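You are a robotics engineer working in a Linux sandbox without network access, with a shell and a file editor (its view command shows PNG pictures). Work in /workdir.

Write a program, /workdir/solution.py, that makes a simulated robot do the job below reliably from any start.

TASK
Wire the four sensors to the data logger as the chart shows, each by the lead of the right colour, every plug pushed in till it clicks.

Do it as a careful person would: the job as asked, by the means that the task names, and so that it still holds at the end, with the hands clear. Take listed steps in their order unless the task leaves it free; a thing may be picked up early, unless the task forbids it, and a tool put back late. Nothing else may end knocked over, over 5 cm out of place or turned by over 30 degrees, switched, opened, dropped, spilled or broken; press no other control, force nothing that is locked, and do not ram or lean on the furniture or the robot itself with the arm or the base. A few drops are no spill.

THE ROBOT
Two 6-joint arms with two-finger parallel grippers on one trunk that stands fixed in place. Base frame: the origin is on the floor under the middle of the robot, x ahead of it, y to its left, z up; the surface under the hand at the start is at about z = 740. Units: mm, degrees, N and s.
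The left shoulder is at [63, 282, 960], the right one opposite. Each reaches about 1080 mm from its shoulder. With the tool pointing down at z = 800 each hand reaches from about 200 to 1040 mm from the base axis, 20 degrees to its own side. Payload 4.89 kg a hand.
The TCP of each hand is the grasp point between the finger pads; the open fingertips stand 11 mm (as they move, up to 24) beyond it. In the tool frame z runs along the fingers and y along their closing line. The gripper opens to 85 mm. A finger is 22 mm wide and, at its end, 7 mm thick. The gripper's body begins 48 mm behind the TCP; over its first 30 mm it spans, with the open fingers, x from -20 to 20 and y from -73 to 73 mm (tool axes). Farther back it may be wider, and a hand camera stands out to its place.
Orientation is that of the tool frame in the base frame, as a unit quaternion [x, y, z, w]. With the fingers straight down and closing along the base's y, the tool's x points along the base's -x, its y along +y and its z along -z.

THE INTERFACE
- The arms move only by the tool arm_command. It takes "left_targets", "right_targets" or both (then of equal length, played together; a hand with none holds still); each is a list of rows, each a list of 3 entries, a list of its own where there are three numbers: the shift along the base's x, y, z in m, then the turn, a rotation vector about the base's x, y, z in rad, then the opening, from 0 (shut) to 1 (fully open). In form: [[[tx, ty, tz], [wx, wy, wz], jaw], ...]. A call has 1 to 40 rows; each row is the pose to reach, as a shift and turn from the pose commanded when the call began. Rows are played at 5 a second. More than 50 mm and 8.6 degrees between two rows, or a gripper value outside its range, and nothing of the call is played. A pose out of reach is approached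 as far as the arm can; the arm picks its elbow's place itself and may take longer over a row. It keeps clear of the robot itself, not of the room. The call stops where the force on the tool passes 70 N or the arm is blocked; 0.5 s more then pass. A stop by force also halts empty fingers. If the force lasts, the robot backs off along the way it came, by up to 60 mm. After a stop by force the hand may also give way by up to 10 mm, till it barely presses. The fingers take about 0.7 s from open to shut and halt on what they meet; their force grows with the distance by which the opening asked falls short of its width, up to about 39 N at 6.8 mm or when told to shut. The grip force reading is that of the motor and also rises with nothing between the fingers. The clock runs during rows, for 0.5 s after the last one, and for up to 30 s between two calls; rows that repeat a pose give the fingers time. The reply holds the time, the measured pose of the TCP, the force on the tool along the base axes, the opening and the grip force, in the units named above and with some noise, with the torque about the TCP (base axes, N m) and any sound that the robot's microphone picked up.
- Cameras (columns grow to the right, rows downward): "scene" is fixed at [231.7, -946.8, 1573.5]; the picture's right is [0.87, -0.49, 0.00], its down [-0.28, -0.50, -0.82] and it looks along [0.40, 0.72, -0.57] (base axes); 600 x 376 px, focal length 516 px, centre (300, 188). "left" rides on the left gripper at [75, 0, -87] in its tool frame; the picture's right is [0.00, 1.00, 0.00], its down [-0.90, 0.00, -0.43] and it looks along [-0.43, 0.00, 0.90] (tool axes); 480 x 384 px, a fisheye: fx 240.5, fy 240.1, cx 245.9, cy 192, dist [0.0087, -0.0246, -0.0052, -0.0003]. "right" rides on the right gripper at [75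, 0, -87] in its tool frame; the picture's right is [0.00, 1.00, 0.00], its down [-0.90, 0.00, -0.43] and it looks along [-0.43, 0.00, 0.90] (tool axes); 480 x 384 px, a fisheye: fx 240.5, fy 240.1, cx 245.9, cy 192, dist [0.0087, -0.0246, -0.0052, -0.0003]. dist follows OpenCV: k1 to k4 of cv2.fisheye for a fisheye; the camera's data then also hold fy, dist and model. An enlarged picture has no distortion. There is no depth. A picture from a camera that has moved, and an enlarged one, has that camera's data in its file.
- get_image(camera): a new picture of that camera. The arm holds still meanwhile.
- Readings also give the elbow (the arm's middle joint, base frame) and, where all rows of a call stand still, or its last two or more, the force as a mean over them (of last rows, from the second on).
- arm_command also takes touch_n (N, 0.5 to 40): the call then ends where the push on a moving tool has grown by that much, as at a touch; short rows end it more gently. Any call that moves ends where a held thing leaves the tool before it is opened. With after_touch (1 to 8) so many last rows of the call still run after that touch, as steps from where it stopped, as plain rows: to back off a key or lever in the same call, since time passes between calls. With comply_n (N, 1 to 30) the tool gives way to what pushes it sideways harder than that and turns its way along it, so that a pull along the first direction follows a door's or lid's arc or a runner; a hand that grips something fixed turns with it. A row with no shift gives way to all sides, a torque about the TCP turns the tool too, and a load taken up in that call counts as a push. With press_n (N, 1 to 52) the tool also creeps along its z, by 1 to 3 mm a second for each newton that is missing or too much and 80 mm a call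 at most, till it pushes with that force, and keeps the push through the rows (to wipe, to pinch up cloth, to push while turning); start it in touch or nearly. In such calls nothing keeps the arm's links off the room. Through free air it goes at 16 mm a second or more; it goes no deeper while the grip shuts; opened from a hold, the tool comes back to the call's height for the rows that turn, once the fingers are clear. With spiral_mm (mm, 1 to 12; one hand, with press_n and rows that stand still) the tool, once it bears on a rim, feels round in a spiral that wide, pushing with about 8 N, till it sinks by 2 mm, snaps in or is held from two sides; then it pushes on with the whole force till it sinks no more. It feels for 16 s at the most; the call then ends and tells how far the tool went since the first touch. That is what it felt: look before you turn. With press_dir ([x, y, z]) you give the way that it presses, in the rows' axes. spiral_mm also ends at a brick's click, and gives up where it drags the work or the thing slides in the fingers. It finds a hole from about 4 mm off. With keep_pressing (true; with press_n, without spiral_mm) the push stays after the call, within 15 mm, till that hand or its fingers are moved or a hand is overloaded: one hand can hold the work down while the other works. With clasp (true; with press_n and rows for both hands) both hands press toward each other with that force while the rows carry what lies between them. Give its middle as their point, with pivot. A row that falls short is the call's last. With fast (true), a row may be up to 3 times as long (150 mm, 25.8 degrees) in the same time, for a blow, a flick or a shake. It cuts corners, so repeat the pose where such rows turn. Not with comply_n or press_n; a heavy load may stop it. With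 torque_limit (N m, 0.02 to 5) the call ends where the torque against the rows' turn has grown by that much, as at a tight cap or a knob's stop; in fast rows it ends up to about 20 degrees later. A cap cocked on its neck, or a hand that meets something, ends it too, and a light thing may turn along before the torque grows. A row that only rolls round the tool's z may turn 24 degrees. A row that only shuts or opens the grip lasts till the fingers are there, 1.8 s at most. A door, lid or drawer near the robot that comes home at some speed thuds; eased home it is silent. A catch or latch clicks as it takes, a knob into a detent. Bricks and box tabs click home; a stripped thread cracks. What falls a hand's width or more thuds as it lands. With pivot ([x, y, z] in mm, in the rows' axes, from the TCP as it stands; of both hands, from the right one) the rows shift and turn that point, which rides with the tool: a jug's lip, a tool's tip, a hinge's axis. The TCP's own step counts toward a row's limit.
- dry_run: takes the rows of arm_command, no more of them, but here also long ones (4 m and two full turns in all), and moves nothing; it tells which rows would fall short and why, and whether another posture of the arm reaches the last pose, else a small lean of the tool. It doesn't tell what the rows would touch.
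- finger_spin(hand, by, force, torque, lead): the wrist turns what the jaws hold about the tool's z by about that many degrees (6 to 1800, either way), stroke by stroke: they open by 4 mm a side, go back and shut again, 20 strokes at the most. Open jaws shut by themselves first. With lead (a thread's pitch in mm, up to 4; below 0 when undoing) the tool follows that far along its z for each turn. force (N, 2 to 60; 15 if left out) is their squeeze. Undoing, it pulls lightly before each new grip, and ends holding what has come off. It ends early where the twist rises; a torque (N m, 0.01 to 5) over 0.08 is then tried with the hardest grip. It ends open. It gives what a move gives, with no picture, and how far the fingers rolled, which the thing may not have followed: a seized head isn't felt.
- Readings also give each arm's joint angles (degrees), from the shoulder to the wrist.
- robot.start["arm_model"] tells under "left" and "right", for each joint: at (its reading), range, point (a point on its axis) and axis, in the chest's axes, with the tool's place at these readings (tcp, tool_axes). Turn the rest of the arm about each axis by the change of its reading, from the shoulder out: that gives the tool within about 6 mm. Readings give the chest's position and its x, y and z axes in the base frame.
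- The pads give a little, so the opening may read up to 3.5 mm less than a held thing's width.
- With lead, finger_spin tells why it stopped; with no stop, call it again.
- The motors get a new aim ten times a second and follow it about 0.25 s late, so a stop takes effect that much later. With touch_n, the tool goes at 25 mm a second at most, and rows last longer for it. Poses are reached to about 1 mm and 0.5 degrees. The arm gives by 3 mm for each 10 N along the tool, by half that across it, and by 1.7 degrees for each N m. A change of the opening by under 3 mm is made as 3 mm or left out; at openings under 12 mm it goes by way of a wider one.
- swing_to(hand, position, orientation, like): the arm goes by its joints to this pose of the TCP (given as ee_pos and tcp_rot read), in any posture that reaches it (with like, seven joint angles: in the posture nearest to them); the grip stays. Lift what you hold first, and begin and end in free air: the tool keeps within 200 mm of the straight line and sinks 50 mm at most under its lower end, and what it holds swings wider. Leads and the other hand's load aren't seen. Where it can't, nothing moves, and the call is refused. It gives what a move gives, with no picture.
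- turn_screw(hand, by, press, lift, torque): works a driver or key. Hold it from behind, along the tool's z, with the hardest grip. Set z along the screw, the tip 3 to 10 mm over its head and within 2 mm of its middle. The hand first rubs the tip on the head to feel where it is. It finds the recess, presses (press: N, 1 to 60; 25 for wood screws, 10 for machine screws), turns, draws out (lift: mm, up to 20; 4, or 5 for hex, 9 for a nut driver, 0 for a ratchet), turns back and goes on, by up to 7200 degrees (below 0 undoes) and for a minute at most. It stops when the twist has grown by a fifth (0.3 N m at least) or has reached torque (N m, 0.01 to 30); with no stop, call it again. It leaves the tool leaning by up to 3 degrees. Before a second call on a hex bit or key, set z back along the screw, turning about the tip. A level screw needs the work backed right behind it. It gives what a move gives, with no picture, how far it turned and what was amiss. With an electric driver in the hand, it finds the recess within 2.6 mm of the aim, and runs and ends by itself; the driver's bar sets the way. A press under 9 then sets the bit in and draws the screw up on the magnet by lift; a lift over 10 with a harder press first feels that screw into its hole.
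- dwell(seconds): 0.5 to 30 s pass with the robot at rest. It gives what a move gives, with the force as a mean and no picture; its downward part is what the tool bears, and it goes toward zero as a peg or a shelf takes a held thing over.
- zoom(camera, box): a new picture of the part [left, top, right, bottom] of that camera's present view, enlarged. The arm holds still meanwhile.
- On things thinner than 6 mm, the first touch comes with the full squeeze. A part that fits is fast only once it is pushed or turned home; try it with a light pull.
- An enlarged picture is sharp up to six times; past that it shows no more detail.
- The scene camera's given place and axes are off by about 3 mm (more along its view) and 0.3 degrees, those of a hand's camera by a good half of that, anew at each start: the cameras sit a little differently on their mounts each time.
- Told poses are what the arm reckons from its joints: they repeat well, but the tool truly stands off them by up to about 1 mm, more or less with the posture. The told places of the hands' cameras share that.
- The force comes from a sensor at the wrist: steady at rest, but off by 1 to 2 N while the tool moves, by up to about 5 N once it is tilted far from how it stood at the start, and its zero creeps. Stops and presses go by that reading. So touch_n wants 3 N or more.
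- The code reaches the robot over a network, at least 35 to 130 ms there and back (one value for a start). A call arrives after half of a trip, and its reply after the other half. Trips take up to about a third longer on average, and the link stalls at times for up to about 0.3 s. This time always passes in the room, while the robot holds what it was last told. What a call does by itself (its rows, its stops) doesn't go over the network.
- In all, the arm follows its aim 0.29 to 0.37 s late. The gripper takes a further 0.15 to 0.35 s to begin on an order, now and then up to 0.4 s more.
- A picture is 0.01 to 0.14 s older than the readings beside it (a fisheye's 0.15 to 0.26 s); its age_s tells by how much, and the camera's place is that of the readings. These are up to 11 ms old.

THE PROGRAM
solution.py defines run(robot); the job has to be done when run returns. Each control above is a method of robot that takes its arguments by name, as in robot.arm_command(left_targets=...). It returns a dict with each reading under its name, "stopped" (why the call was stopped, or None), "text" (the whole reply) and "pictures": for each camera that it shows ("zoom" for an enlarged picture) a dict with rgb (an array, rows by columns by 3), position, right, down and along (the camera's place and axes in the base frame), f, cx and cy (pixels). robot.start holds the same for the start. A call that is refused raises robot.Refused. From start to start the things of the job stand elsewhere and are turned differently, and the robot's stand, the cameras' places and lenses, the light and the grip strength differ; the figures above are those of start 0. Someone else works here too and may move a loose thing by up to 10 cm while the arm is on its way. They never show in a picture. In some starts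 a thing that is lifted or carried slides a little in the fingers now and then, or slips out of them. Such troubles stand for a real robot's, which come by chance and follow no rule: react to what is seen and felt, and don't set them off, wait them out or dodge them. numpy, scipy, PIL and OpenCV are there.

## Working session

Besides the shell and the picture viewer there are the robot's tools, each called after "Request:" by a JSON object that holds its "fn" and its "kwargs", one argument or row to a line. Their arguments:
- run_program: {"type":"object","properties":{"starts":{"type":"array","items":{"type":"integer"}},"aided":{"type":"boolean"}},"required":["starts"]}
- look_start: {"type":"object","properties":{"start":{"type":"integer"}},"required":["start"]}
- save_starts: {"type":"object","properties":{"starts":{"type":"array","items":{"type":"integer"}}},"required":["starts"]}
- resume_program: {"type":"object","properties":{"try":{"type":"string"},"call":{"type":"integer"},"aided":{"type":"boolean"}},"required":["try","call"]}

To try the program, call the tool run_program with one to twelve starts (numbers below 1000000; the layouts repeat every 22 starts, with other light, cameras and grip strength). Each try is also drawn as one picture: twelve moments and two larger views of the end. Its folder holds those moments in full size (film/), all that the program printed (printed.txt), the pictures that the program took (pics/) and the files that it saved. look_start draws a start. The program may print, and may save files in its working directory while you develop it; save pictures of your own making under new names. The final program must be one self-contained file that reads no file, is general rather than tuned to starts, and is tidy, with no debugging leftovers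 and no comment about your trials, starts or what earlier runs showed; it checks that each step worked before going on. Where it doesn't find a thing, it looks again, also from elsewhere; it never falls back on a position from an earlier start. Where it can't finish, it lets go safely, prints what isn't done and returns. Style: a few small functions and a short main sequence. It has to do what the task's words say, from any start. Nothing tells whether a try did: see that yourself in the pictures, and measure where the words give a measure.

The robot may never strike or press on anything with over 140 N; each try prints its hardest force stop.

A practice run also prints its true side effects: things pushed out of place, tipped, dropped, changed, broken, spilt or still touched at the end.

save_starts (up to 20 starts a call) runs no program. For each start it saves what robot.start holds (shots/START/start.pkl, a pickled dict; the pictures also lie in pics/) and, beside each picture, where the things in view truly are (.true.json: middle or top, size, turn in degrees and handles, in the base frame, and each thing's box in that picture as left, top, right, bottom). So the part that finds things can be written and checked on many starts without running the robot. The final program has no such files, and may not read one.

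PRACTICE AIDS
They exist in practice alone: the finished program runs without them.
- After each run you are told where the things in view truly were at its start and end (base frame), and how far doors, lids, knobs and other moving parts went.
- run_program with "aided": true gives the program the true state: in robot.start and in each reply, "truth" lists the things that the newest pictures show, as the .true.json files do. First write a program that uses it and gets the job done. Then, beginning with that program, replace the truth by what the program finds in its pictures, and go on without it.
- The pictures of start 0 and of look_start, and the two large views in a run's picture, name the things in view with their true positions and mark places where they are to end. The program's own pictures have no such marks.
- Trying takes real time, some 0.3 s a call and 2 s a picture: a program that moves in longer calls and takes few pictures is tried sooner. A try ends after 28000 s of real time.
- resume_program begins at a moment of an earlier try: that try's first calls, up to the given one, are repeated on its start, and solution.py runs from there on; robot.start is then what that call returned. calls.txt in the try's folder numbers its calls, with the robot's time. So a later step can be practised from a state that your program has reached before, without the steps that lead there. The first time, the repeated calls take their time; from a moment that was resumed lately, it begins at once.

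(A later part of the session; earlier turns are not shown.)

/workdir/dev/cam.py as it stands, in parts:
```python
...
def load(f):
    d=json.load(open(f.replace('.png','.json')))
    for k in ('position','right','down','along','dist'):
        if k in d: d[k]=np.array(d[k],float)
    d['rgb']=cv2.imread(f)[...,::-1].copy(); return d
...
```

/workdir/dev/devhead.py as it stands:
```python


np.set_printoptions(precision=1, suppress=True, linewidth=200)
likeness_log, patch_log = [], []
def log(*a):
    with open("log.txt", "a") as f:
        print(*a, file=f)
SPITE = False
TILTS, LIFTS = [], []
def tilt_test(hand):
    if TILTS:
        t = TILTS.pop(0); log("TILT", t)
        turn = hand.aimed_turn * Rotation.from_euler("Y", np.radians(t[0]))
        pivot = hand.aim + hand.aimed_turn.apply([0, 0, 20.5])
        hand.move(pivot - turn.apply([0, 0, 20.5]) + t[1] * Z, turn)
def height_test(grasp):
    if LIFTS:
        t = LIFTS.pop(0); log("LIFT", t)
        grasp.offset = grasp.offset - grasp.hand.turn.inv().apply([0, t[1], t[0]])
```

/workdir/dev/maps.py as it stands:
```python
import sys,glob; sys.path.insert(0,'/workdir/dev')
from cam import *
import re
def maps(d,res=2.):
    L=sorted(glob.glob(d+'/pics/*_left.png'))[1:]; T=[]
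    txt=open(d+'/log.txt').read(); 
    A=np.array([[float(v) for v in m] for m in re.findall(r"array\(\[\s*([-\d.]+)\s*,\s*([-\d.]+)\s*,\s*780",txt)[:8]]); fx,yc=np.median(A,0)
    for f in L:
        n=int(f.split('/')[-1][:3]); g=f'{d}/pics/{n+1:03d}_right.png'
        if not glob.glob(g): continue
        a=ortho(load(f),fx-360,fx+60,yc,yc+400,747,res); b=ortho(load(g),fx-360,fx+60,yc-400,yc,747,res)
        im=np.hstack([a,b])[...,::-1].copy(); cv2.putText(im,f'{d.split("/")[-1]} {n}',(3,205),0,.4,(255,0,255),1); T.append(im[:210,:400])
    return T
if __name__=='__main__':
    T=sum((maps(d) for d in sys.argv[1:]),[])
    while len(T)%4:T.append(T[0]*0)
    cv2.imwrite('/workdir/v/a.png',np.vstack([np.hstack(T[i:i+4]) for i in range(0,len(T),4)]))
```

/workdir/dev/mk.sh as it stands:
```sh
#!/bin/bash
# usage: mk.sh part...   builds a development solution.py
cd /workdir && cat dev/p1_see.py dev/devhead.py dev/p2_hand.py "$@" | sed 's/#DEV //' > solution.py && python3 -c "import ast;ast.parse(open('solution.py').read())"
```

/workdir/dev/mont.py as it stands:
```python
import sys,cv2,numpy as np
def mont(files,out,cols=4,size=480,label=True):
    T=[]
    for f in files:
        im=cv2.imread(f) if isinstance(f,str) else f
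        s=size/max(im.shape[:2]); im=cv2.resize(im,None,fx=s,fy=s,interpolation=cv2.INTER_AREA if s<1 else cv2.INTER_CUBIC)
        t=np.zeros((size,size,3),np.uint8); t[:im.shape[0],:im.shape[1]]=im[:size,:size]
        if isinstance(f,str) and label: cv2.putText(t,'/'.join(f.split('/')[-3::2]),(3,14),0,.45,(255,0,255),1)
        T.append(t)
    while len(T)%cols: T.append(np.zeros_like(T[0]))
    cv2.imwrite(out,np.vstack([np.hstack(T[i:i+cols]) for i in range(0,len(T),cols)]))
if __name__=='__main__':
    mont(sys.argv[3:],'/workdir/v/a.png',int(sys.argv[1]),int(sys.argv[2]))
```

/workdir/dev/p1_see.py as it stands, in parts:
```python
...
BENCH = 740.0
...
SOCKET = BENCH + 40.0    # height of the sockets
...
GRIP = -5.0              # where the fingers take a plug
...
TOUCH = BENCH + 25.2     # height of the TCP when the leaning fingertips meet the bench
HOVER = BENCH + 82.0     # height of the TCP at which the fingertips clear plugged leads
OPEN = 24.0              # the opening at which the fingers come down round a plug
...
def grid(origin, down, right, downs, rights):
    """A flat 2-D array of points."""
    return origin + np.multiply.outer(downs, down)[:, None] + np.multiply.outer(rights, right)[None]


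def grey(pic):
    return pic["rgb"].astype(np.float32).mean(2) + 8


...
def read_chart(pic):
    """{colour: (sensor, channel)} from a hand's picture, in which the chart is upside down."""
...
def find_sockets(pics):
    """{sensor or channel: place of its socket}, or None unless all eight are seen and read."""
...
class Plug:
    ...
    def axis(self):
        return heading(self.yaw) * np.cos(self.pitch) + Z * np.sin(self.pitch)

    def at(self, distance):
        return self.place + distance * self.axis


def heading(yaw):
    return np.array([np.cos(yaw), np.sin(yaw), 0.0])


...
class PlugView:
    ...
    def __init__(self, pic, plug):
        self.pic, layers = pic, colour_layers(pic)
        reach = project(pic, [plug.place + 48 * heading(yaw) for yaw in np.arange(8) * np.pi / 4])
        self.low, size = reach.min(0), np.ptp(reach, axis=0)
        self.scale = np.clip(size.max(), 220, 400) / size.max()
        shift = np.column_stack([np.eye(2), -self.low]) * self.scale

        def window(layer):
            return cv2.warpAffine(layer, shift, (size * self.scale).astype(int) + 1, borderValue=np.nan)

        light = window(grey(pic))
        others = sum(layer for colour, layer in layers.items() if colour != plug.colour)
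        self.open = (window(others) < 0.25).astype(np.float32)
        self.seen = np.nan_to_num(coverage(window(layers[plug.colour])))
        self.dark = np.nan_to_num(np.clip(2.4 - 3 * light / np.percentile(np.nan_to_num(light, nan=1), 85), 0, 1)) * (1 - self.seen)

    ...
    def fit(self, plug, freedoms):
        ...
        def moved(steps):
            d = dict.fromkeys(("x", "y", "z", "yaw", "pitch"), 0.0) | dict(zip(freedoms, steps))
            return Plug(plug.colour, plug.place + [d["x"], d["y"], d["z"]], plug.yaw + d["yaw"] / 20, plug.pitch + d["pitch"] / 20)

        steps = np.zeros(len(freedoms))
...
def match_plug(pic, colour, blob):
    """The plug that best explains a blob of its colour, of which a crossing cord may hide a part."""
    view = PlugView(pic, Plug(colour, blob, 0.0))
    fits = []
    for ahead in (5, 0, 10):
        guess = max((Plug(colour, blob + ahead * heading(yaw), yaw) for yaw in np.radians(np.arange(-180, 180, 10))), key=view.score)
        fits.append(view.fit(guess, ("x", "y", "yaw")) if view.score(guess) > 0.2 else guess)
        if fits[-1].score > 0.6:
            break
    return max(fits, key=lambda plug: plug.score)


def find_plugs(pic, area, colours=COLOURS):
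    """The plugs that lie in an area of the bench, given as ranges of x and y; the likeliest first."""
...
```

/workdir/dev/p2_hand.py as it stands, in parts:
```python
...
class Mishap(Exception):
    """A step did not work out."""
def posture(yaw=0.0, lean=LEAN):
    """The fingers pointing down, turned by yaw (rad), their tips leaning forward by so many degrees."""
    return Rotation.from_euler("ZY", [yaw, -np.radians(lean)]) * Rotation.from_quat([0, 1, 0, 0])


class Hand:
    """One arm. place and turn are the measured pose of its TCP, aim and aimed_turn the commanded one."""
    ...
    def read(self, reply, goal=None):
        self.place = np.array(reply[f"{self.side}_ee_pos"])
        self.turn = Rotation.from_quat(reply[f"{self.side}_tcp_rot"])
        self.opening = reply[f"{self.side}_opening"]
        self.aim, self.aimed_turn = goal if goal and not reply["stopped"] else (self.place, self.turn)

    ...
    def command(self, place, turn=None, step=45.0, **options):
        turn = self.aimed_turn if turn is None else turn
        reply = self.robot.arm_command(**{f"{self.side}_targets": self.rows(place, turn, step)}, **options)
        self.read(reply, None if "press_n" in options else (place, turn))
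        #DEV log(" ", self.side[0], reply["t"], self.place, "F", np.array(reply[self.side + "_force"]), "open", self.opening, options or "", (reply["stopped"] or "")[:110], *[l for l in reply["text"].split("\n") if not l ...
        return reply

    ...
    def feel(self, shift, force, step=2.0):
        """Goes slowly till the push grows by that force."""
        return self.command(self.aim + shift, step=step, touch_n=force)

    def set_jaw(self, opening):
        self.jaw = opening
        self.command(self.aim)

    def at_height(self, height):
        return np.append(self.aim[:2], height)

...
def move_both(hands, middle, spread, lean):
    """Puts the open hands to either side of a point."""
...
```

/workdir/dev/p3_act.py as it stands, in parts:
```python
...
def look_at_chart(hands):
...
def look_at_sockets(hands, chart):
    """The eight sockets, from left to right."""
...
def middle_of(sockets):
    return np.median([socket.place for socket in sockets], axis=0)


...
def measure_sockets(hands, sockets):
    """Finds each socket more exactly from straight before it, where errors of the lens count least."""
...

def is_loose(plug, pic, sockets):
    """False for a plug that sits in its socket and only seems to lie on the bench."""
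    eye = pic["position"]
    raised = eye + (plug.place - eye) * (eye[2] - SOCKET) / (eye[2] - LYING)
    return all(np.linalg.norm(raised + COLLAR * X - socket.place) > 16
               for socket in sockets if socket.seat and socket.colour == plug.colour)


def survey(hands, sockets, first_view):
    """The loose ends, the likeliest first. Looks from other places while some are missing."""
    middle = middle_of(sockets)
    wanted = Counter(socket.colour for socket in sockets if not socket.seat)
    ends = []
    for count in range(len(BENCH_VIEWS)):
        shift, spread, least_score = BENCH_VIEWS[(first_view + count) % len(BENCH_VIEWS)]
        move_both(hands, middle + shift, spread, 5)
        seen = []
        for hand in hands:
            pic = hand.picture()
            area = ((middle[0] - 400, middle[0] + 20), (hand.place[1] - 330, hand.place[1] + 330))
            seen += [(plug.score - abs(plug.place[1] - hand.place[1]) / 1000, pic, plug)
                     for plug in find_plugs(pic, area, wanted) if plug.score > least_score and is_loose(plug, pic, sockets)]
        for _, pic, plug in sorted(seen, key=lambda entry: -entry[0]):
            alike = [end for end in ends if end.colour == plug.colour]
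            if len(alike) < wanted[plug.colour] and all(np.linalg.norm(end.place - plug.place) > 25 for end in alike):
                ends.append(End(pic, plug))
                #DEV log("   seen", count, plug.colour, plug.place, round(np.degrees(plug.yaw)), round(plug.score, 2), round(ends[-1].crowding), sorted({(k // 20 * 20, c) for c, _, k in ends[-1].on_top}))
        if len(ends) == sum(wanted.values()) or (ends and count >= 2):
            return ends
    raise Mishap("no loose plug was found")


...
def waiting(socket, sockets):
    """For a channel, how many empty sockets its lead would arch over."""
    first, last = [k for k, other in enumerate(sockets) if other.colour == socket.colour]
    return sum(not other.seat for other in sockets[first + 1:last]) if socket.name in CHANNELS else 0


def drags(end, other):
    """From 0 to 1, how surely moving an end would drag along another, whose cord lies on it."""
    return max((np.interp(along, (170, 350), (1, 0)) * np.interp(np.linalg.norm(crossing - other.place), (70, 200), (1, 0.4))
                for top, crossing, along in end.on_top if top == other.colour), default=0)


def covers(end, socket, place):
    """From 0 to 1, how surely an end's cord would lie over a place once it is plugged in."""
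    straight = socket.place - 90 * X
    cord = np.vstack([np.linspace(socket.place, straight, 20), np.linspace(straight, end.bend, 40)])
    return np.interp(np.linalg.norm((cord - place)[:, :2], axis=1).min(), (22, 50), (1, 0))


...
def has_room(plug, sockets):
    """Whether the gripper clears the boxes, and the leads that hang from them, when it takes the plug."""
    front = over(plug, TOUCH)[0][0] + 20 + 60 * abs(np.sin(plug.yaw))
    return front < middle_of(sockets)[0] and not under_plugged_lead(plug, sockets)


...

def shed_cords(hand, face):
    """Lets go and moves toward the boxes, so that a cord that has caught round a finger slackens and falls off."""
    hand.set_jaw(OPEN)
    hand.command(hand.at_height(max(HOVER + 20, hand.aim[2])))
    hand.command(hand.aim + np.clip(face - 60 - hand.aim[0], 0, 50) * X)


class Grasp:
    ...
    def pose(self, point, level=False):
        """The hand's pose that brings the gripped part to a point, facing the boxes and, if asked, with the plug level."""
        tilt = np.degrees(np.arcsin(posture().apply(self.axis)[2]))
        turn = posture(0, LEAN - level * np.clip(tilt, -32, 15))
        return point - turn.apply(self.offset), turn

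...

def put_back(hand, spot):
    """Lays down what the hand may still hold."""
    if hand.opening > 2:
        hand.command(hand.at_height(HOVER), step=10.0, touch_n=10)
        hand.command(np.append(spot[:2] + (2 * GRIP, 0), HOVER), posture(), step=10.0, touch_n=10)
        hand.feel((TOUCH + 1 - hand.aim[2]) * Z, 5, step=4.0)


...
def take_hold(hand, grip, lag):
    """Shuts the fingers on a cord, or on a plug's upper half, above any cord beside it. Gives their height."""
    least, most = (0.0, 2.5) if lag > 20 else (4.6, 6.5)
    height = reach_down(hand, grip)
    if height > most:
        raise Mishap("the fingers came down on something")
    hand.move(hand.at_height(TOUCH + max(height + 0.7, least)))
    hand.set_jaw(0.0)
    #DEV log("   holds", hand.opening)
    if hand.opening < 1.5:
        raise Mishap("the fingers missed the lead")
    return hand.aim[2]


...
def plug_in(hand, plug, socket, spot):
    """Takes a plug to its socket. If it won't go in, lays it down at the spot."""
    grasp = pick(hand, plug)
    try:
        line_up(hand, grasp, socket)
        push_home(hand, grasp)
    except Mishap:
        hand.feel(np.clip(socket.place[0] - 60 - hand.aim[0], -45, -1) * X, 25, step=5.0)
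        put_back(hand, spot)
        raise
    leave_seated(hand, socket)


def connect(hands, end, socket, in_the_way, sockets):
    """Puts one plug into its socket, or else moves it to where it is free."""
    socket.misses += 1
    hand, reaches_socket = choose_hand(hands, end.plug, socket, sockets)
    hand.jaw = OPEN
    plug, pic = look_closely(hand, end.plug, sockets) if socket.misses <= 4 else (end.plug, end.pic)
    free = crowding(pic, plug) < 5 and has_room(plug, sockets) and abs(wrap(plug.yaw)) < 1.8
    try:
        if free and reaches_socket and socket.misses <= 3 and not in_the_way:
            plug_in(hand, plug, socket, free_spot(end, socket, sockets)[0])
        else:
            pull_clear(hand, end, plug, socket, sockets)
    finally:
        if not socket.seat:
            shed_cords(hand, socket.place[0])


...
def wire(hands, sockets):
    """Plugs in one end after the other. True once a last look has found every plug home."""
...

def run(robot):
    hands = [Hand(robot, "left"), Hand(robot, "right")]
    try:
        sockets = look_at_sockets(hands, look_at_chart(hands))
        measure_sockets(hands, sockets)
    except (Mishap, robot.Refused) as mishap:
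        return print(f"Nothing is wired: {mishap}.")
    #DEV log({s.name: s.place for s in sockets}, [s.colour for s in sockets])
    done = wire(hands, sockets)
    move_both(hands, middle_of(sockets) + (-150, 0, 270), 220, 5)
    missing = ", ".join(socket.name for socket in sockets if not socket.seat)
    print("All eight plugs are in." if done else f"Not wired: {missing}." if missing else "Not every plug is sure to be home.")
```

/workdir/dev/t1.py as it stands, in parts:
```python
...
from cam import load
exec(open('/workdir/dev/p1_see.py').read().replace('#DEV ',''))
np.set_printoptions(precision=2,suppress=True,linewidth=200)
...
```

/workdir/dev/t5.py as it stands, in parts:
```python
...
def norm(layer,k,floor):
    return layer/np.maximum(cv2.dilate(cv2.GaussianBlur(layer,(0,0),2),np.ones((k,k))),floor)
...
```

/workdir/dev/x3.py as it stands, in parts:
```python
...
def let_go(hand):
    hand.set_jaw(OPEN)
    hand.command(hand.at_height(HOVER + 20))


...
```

```bash
cd /workdir && grep -E '^(JOB|PULL|MISHAP|   close)' runs/026_start422/log.txt | head -48 | cut -c1-130; echo; grep -E '^(JOB|PULL|MISHAP|   close|   in hand|   touch)' runs/026_start437/log.txt | head -14 | cut -c1-130; cat dev/maps2.py | head -30
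```

```text
JOB yellow [837.1  68.1 747. ] 4
   close [836.5  70.8 747. ] -35 0.83 0
PULL lift [810.5  88.9 747. ] -43 lag 39 to [789.5 -73.9 740. ]
JOB yellow [755.8 -44.5 747. ] 4
   close [754.8 -42.7 747. ] -18 0.55 55
PULL lift [712.5 -29.3 747. ] -18 lag 51 to [701.5 -74.5 740. ]
JOB red [715.9  17.2 747. ] 1
   close [711.1  21.1 747. ] -29 0.72 231
PULL cord [615.9  79.5 747. ] -34 lag 123 to [502.2 157.6 747. ]
JOB red [597.4  82.  747. ] 1
   close [597.9  83.7 747. ] -33 0.84 61
PULL lift [569.  100.5 747. ] -34 lag 39 to [651.2 140.  740. ]
JOB yellow [708.3 -82.7 747. ] 4
   close [706.8 -81.7 747. ] -17 0.73 105
PULL lift [675.9 -72.6 747. ] -19 lag 39 to [757.5 -72.7 740. ]
JOB yellow [759.2 -80.8 747. ] 4
   close [757.9 -79.9 747. ] -19 0.75 103
PULL lift [757.9 -79.9 747. ] -19 lag 5.0 to [653.5 -78.8 740. ]
MISHAP the fingers came down on something
JOB yellow [758.9 -81.6 747. ] 4
   close [757.8 -81.  747. ] -21 0.74 102
PULL lift [705.8 -58.2 747. ] -27 lag 63 to [661.5 -79.6 740. ]
JOB yellow [ 726.9 -143.7  747. ] LAMBDA
   close [ 724.8 -143.5  747. ] -65 0.83 0
JOB yellow [ 671.6 -153.4  747. ] 4
   close [ 669.5 -153.8  747. ] -25 0.83 133
PULL lift [ 640.9 -138.7  747. ] -30 lag 39 to [669.5 -71.4 740. ]
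JOB yellow [ 669.1 -151.8  747. ] 4
   close [ 666.9 -152.6  747. ] -46 0.83 76
PULL lift [ 666.9 -152.6  747. ] -46 lag 5.0 to [669.5 -77.8 740. ]
JOB yellow [ 665.4 -152.   747. ] 4
   close [ 663.1 -153.5  747. ] -48 0.83 72
PULL lift [ 629.1 -106.9  747. ] -62 lag 63 to [669.5 -78.  740. ]
JOB yellow [ 633.3 -152.   747. ] 4
   close [ 630.4 -153.2  747. ] -54 0.83 54
PULL cord [592.9 -32.9 747. ] -104 lag 135 to [653.4  82.5 751.1]
JOB yellow [626.1 -47.7 747. ] 4
   close [622.2 -49.4 747. ] -89 0.83 0
JOB red [785.1 203.7 747. ] LEAN
   close [786.8 203.6 747. ] -16 0.84 0
JOB red [640.   78.5 747. ] 1
   close [641.   80.2 747. ] -37 0.83 0
JOB green [686.3 324.4 747. ] GPS
   close [686.7 323.5 747. ] 2 0.84 0
JOB green [694.6 179.2 747. ] 2
   close [695. 180. 747.] -27 0.83 0
JOB blue [ 787.9 -164.3  747. ] 3
   close [ 788.3 -163.6  747. ] 5 0.84 0

JOB red [ 778.5 -174.8  747. ] 1
   close [ 780.5 -170.8  747. ] 1 0.85 0
   touch -0.7
   in hand [ 779.6 -170.2  748.3] [-0.9  0.6  1.3] [ 2.  -1.2] 0.81 0.0
   in hand [785.1 -39.3 783.3] [-3.8 -0.   3.5] [-1.3 -2.9] 0.43 0.0
MISHAP the fingers do not hold the plug alone
JOB red [ 737.  -222.9  747. ] 1
   close [ 738.9 -220.1  747. ] -2 0.84 0
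   touch -0.9
   in hand [ 736.3 -219.   749.9] [-2.6  1.1  2.9] [-2.1 -8.3] 0.81 0.0
   in hand [785.6 -40.1 781.8] [-3.2 -0.8  2.9] [-0.5 -9.5] 0.41 0.0
MISHAP the fingers do not hold the plug alone
JOB yellow [ 739.  -131.9  747. ] 4
   close [ 738.3 -130.2  747. ] -3 0.83 0
import sys; sys.path.insert(0,'/workdir/dev')
from maps import *
T=maps(sys.argv[1])[int(sys.argv[2]):int(sys.argv[3])]
while len(T)%4:T.append(T[0]*0)
cv2.imwrite('/workdir/v/a.png',np.vstack([np.hstack(T[i:i+4]) for i in range(0,len(T),4)]))
```

```bash
cd /workdir && python3 - <<'EOF'
import json,glob,sys
sys.path.insert(0,'dev')
from mont import mont
fs=[f for f in sorted(glob.glob('runs/026_start437/pics/*zoom.png'))][13:17]
mont(fs,'v/b.png',4,380)
EOF
python3 dev/maps2.py runs/026_start422 0 16
```

```text
(no output)
```

View /workdir/v/b.png

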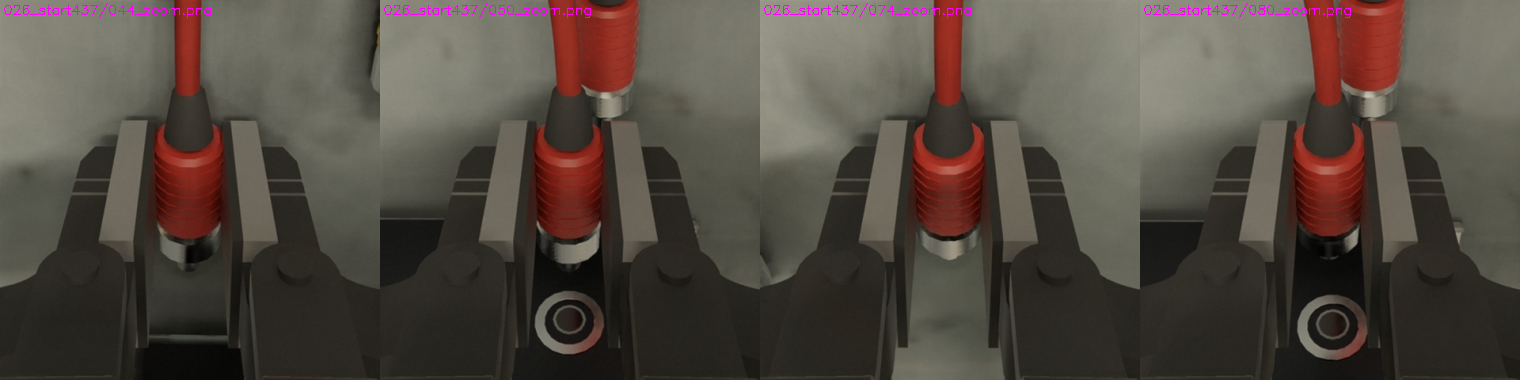

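View /workdir/v/a.png

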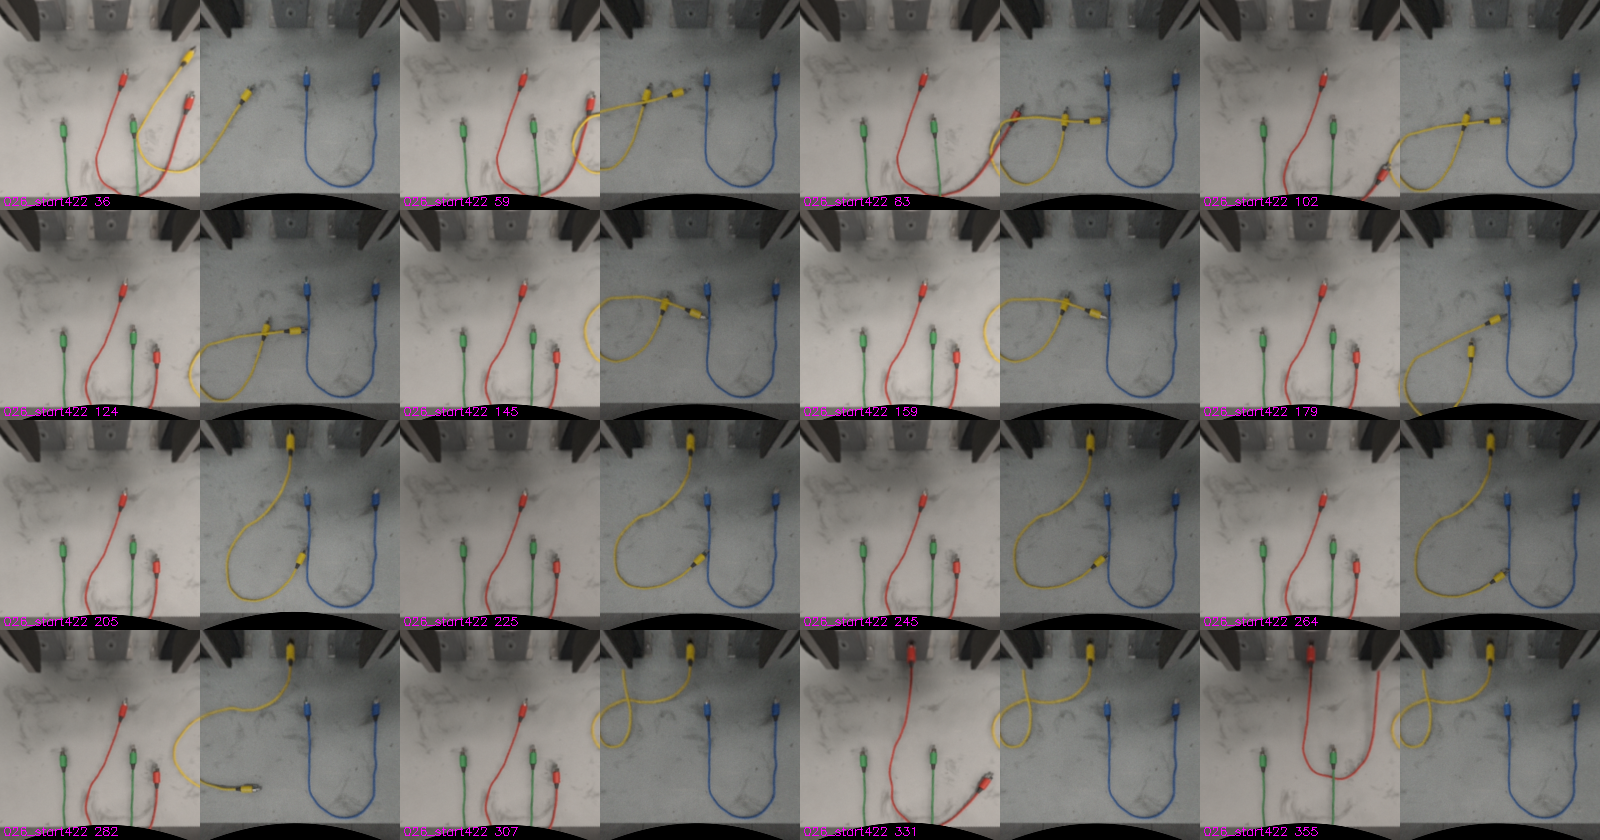

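```bash
cd /workdir && dev/mk.sh dev/p3_act.py && cat > dev/t30.py <<'EOF'
import sys,glob,json,re,pickle,itertools; sys.path[:0]=['/workdir','/workdir/dev']
import numpy as np, solution as S, cv2
from cam import load
from multiprocessing import Pool
runs={}
for d in sorted(glob.glob('runs/*_start*')):
    if int(d[5:8])>=9: runs[int(d.split('start')[1])]=d
def margin(L):
    s=sorted(sum(L[i,j] for i,j in enumerate(p)) for p in itertools.permutations(range(4))); r,c=S.optimize.linear_sum_assignment(L,maximize=True)
    return s[-1]-s[-2], L[r,c].min()
def go(n):
    fs=sorted(glob.glob(runs[n]+'/pics/*zoom.png'))[:8]; P=[load(f) for f in fs]
    ch=[p for p in P if p['position'][2]>1100]; so=[p for p in P if abs(p['position'][2]-902)<15 and p['along'][0]>.9][:4]
    if not ch or len(so)<4: return None
    S.likeness_log.clear(); rs=[S.read_chart(p) for p in ch]; L=S.likeness_log[-2:]
    S.likeness_log.clear(); k=S.find_sockets(so); L+=S.likeness_log
    return n,len(ch),str(sorted(rs[-1].items())), ''.join(x[0] for x in sorted(k,key=lambda x:-k[x][1])),[margin(l) for l in L]
with Pool(2) as P: R=[r for r in P.map(go,sorted(runs)) if r]
print(len(R),{r[2] for r in R},{r[3] for r in R},[r[0] for r in R if r[1]>1])
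M=np.array([r[4] for r in R])
for k,nm in enumerate(('chart names','chart digits','box digits','box names')): print(nm,'margin',np.percentile(M[:,k,0],[0,5,50]).round(2).tolist(),'least',np.percentile(M[:,k,1],[0,5,50]).round(2).tolist())
EOF
python3 dev/t30.py
```

```text
77 {"[('blue', ('BEACON', '3')), ('green', ('GPS', '2')), ('red', ('LEAN', '1')), ('yellow', ('LAMBDA', '4'))]"} {'GL1234LB'} [4, 7, 8, 13, 20, 21, 114, 123, 130, 131, 306, 307, 315, 316, 400, 409, 416, 417, 422, 431, 439]
chart names margin [0.91, 0.93, 0.98] least [0.67, 0.71, 0.77]
chart digits margin [0.46, 0.49, 0.54] least [0.55, 0.58, 0.61]
box digits margin [0.4, 0.47, 0.52] least [0.54, 0.62, 0.72]
box names margin [0.83, 0.9, 0.95] least [0.67, 0.71, 0.76]
```

```bash
cd /workdir && python3 - <<'EOF'
def sub(path, old, new):
    s=open(path).read(); assert s.count(old)==1,(path,old,s.count(old)); open(path,'w').write(s.replace(old,new))
P1,P2,P3='dev/p1_see.py','dev/p2_hand.py','dev/p3_act.py'
s=open(P3).read(); i=s.index('def run(robot):')
open(P3,'w').write(s[:i]+'''def run(robot):
    hands = [Hand(robot, "left"), Hand(robot, "right")]
    sockets = size_up(hands)
    if not sockets:
        print("Not done: nothing is wired.")
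        return
    #DEV log({s.name: s.place for s in sockets}, [s.colour for s in sockets])
    done = wire(hands, sockets)
    move_both(hands, middle_of(sockets) + (-150, 0, 270), 220, 5)
    empty = ", ".join(socket.name for socket in sockets if not socket.seat)
    if done:
        print("All eight plugs are in.")
    else:
        print(f"Not done: no plug in {empty}." if empty else "Not done: not every plug is sure to be home.")
''')
sub(P3,'''def is_loose(plug, pic, sockets):''','''def size_up(hands):
    """The sockets, each with the colour that the chart gives it, or None."""
    for _ in range(3):
        try:
            sockets = look_at_sockets(hands, look_at_chart(hands))
            measure_sockets(hands, sockets)
            return sockets
        except (Mishap, hands[0].robot.Refused) as mishap:
            print(f"While looking round: {mishap}.")
    return None


def is_loose(plug, pic, sockets):''')
EOF
cat dev/p1_see.py dev/p2_hand.py dev/p3_act.py | grep -v '#DEV ' > /tmp/final.py; wc /tmp/final.py; awk 'length>120{print FILENAME":"FNR": "$0}' dev/p1_see.py dev/p2_hand.py dev/p3_act.py | grep -v '#DEV'; python3 -m pyflakes /tmp/final.py 2>&1 | head
```

```text
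 1049  6140 48596 /tmp/final.py
dev/p1_see.py:299:         self.dark = np.nan_to_num(np.clip(2.4 - 3 * light / np.percentile(np.nan_to_num(light, nan=1), 85), 0, 1)) * (1 - self.seen)
dev/p1_see.py:334:             return Plug(plug.colour, plug.place + [d["x"], d["y"], d["z"]], plug.yaw + d["yaw"] / 20, plug.pitch + d["pitch"] / 20)
dev/p1_see.py:353:         guess = max((Plug(colour, blob + ahead * heading(yaw), yaw) for yaw in np.radians(np.arange(-180, 180, 10))), key=view.score)
dev/p2_hand.py:30:         return [((place - self.aim) / 1000).tolist(), (turn * self.aimed_turn.inv()).as_rotvec().tolist(), self.jaw / 85]
dev/p3_act.py:105:                      for plug in find_plugs(pic, area, wanted) if plug.score > least_score and is_loose(plug, pic, sockets)]
dev/p3_act.py:138:     return max((np.interp(along, (170, 350), (1, 0)) * np.interp(np.linalg.norm(crossing - other.place), (70, 200), (1, 0.4))
dev/p3_act.py:156:     places = grid(end.place * Y + socket.place * X + BENCH * Z, X, Y, np.arange(-280, -70, 2.0), np.arange(-190, 190, 2.0))
dev/p3_act.py:160:     cost = np.linalg.norm(places - end.place, axis=1) / 5 + np.abs(places[:, 1] - home.place[1]) / 7 - np.minimum(room, 40)
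dev/p3_act.py:179:         movable = end.bare > 60 and len(socket.pulls) + socket.misses < 2 and all(drags(end, other) < 0.4 for other in jobs)
dev/p3_act.py:194:     harm = {end: sum(max(5 * drags(end, other), 2.5 * covers(end, socket, other.place)) for other in jobs if other is not end)
dev/p3_act.py:210:     too_early = waiting(socket, sockets) or any(covers(parked, socket, other.place) > 0.4 for other in jobs if other is not parked)
dev/p3_act.py:263:         plug = max(found, key=lambda new: new.score * is_loose(new, pic, sockets) - np.linalg.norm(new.place - last.place) / 150)
dev/p3_act.py:299:         return Plug(self.colour, self.hand.place + offset - GRIP * axis, np.arctan2(axis[1], axis[0]), np.arcsin(axis[2]))
dev/p3_act.py:302:         """The hand's pose that brings the gripped part to a point, facing the boxes and, if asked, with the plug level."""
dev/p3_act.py:383:     """Lifts away a plug that lies on top, and draws out one that lies underneath. Each try takes it at another place."""
dev/p3_act.py:384:     grips = [(grip, lag) for grip, lag in end.grips() if has_room(grip, sockets) and grip.place[0] > socket.place[0] - 320]
dev/p3_act.py:434:             heard += hand.command(*grasp.pose(np.append(grasp.plug().at(GRIP)[:2], SOCKET), level=True), step=2.0)["text"]
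python3.13: No module named pyflakes
```

```bash
cd /workdir && cp dev/p1_see.py dev/p1_v26.py && cp dev/p2_hand.py dev/p2_v26.py && cp dev/p3_act.py dev/p3_v26.py && python3 - <<'EOF'
def sub(path, old, new):
    s=open(path).read(); assert s.count(old)==1,(path,old,s.count(old)); open(path,'w').write(s.replace(old,new))
P1,P2,P3='dev/p1_see.py','dev/p2_hand.py','dev/p3_act.py'
sub(P1,'''        light = window(grey(pic))
''','''        light = window(grey(pic))
        light /= np.percentile(np.nan_to_num(light, nan=1), 85)
''')
sub(P1,"2.4 - 3 * light / np.percentile(np.nan_to_num(light, nan=1), 85), 0, 1))","2.4 - 3 * light, 0, 1))")
sub(P1,'''            d = dict.fromkeys(("x", "y", "z", "yaw", "pitch"), 0.0) | dict(zip(freedoms, steps))
            return Plug(plug.colour, plug.place + [d["x"], d["y"], d["z"]], plug.yaw + d["yaw"] / 20, plug.pitch + d["pitch"] / 20)
''','''            given = dict(zip(freedoms, steps))
            x, y, z, yaw, pitch = (given.get(name, 0.0) for name in ("x", "y", "z", "yaw", "pitch"))
            return Plug(plug.colour, plug.place + [x, y, z], plug.yaw + yaw / 20, plug.pitch + pitch / 20)
''')
sub(P1,'''    fits = []
    for ahead in (5, 0, 10):
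        guess = max((Plug(colour, blob + ahead * heading(yaw), yaw) for yaw in np.radians(np.arange(-180, 180, 10))), key=view.score)
''','''    yaws, fits = np.radians(np.arange(-180, 180, 10)), []
    for ahead in (5, 0, 10):
        guess = max((Plug(colour, blob + ahead * heading(yaw), yaw) for yaw in yaws), key=view.score)
''')
sub(P2,'''        return [((place - self.aim) / 1000).tolist(), (turn * self.aimed_turn.inv()).as_rotvec().tolist(), self.jaw / 85]
''','''        shift, swing = (place - self.aim) / 1000, (turn * self.aimed_turn.inv()).as_rotvec()
        return [shift.tolist(), swing.tolist(), self.jaw / 85]
''')
sub(P2,'''    def at_height(self, height):''','''    def holds(self):
        return self.jaw == 0 and self.opening > 1.5

    def at_height(self, height):''')
sub(P3,'''            seen += [(plug.score - abs(plug.place[1] - hand.place[1]) / 1000, pic, plug)
                     for plug in find_plugs(pic, area, wanted) if plug.score > least_score and is_loose(plug, pic, sockets)]
''','''            seen += [(plug.score - abs(plug.place[1] - hand.place[1]) / 1000, pic, plug)
                     for plug in find_plugs(pic, area, wanted)
                     if plug.score > least_score and is_loose(plug, pic, sockets)]
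''')
sub(P3,'''    return max((np.interp(along, (170, 350), (1, 0)) * np.interp(np.linalg.norm(crossing - other.place), (70, 200), (1, 0.4))
                for top, crossing, along in end.on_top if top == other.colour), default=0)
''','''    crossings = [(along, np.linalg.norm(place - other.place)) for top, place, along in end.on_top if top == other.colour]
    return max((np.interp(along, (170, 350), (1, 0)) * np.interp(gap, (70, 200), (1, 0.4)) for along, gap in crossings),
               default=0)
''')
sub(P3,'''    places = grid(end.place * Y + socket.place * X + BENCH * Z, X, Y, np.arange(-280, -70, 2.0), np.arange(-190, 190, 2.0))
''','''    origin = np.array([socket.place[0], end.place[1], BENCH])
    places = grid(origin, X, Y, np.arange(-280, -70, 2.0), np.arange(-190, 190, 2.0))
''')
sub(P3,'''    cost = np.linalg.norm(places - end.place, axis=1) / 5 + np.abs(places[:, 1] - home.place[1]) / 7 - np.minimum(room, 40)
    cost += np.maximum(np.abs(socket.place[0] - 165 - places[:, 0]) - 70, 0)
''','''    cost = np.linalg.norm(places - end.place, axis=1) / 5 - np.minimum(room, 40)
    cost += np.abs(places[:, 1] - home.place[1]) / 7 + np.maximum(np.abs(origin[0] - 165 - places[:, 0]) - 70, 0)
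''')
sub(P3,'''        movable = end.bare > 60 and len(socket.pulls) + socket.misses < 2 and all(drags(end, other) < 0.4 for other in jobs)
        if hindered and movable:
''','''        movable = end.bare > 60 and all(drags(end, other) < 0.4 for other in jobs)
        if hindered and movable and len(socket.pulls) + socket.misses < 2:
''')
sub(P3,'''    harm = {end: sum(max(5 * drags(end, other), 2.5 * covers(end, socket, other.place)) for other in jobs if other is not end)
            for end, socket in jobs.items()}
''','''    harm = {end: sum(max(5 * drags(end, other), 2.5 * covers(end, socket, other.place))
                     for other in jobs if other is not end) for end, socket in jobs.items()}
''')
sub(P3,'''    too_early = waiting(socket, sockets) or any(covers(parked, socket, other.place) > 0.4 for other in jobs if other is not parked)
    return parked, socket, too_early
''','''    buries = any(covers(parked, socket, other.place) > 0.4 for other in jobs if other is not parked)
    return parked, socket, buries or waiting(socket, sockets) > 0
''')
sub(P3,'''        plug = max(found, key=lambda new: new.score * is_loose(new, pic, sockets) - np.linalg.norm(new.place - last.place) / 150)
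''','''        merits = [new.score * is_loose(new, pic, sockets) - np.linalg.norm(new.place - last.place) / 150 for new in found]
        plug = found[np.argmax(merits)]
''')
sub(P3,'''        return Plug(self.colour, self.hand.place + offset - GRIP * axis, np.arctan2(axis[1], axis[0]), np.arcsin(axis[2]))
''','''        yaw, pitch = np.arctan2(axis[1], axis[0]), np.arcsin(axis[2])
        return Plug(self.colour, self.hand.place + offset - GRIP * axis, yaw, pitch)
''')
sub(P3,"The hand's pose that brings the gripped part to a point, facing the boxes and, if asked, with the plug level.","The hand's pose that brings the gripped part to a point, facing the boxes and, if asked, level.")
sub(P3,"Lifts away a plug that lies on top, and draws out one that lies underneath. Each try takes it at another place.","Lifts away a plug that lies on top, or draws out one that lies underneath; each time by another grip.")
sub(P3,'''    grips = [(grip, lag) for grip, lag in end.grips() if has_room(grip, sockets) and grip.place[0] > socket.place[0] - 320]
''','''    nearest = socket.place[0] - 320
    grips = [(grip, lag) for grip, lag in end.grips() if has_room(grip, sockets) and grip.place[0] > nearest]
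''')
sub(P3,'''            heard += hand.command(*grasp.pose(np.append(grasp.plug().at(GRIP)[:2], SOCKET), level=True), step=2.0)["text"]
''','''            gripped = np.append(grasp.plug().at(GRIP)[:2], SOCKET)
            heard += hand.command(*grasp.pose(gripped, level=True), step=2.0)["text"]
''')
# letting go
sub(P3,'''def shed_cords(hand, face):
    """Lets go and moves toward the boxes, so that a cord that has caught round a finger slackens and falls off."""
    hand.set_jaw(OPEN)
''','''def let_go(hand, face):
    """Sets down what the hand holds, then moves toward the boxes, so that a cord caught round a finger falls off."""
    if hand.holds() and hand.aim[2] > TOUCH + 15:
        hand.feel((TOUCH + 1 - hand.aim[2]) * Z, 5, step=4.0)
    hand.set_jaw(OPEN)
''')
sub(P3,'''def put_back(hand, spot):
    """Lays down what the hand may still hold."""
    if hand.opening > 2:
        hand.command(hand.at_height(HOVER), step=10.0, touch_n=10)
        hand.command(np.append(spot[:2] + (2 * GRIP, 0), HOVER), posture(), step=10.0, touch_n=10)
        hand.feel((TOUCH + 1 - hand.aim[2]) * Z, 5, step=4.0)
''','''def take_back(hand, face, spot):
    """Backs away from the boxes, and brings a plug that the hand still holds over a spot."""
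    hand.feel(np.clip(face - 60 - hand.aim[0], -45, -1) * X, 25, step=5.0)
    if hand.holds():
        hand.command(hand.at_height(HOVER), step=10.0, touch_n=10)
        hand.command(np.append(spot[:2] + (2 * GRIP, 0), HOVER), posture(), step=10.0, touch_n=10)
''')
sub(P3,'''        hand.feel(np.clip(socket.place[0] - 60 - hand.aim[0], -45, -1) * X, 25, step=5.0)
        put_back(hand, spot)
''','''        take_back(hand, socket.place[0], spot)
''')
sub(P3,"If it won't go in, lays it down at the spot.","If it won't go in, takes it back to the spot.")
sub(P3,"shed_cords(hand, socket.place[0])","let_go(hand, socket.place[0])")
sub(P3,'''    if hand.opening < 1.5:
        raise Mishap("the fingers missed the lead")''','''    if not hand.holds():
        raise Mishap("the fingers missed the lead")''')
EOF
awk 'length>120{print FILENAME":"FNR": "$0}' dev/p1_see.py dev/p2_hand.py dev/p3_act.py | grep -v '#DEV'
```

```text
dev/p3_act.py:139:     crossings = [(along, np.linalg.norm(place - other.place)) for top, place, along in end.on_top if top == other.colour]
dev/p3_act.py:266:         merits = [new.score * is_loose(new, pic, sockets) - np.linalg.norm(new.place - last.place) / 150 for new in found]
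```

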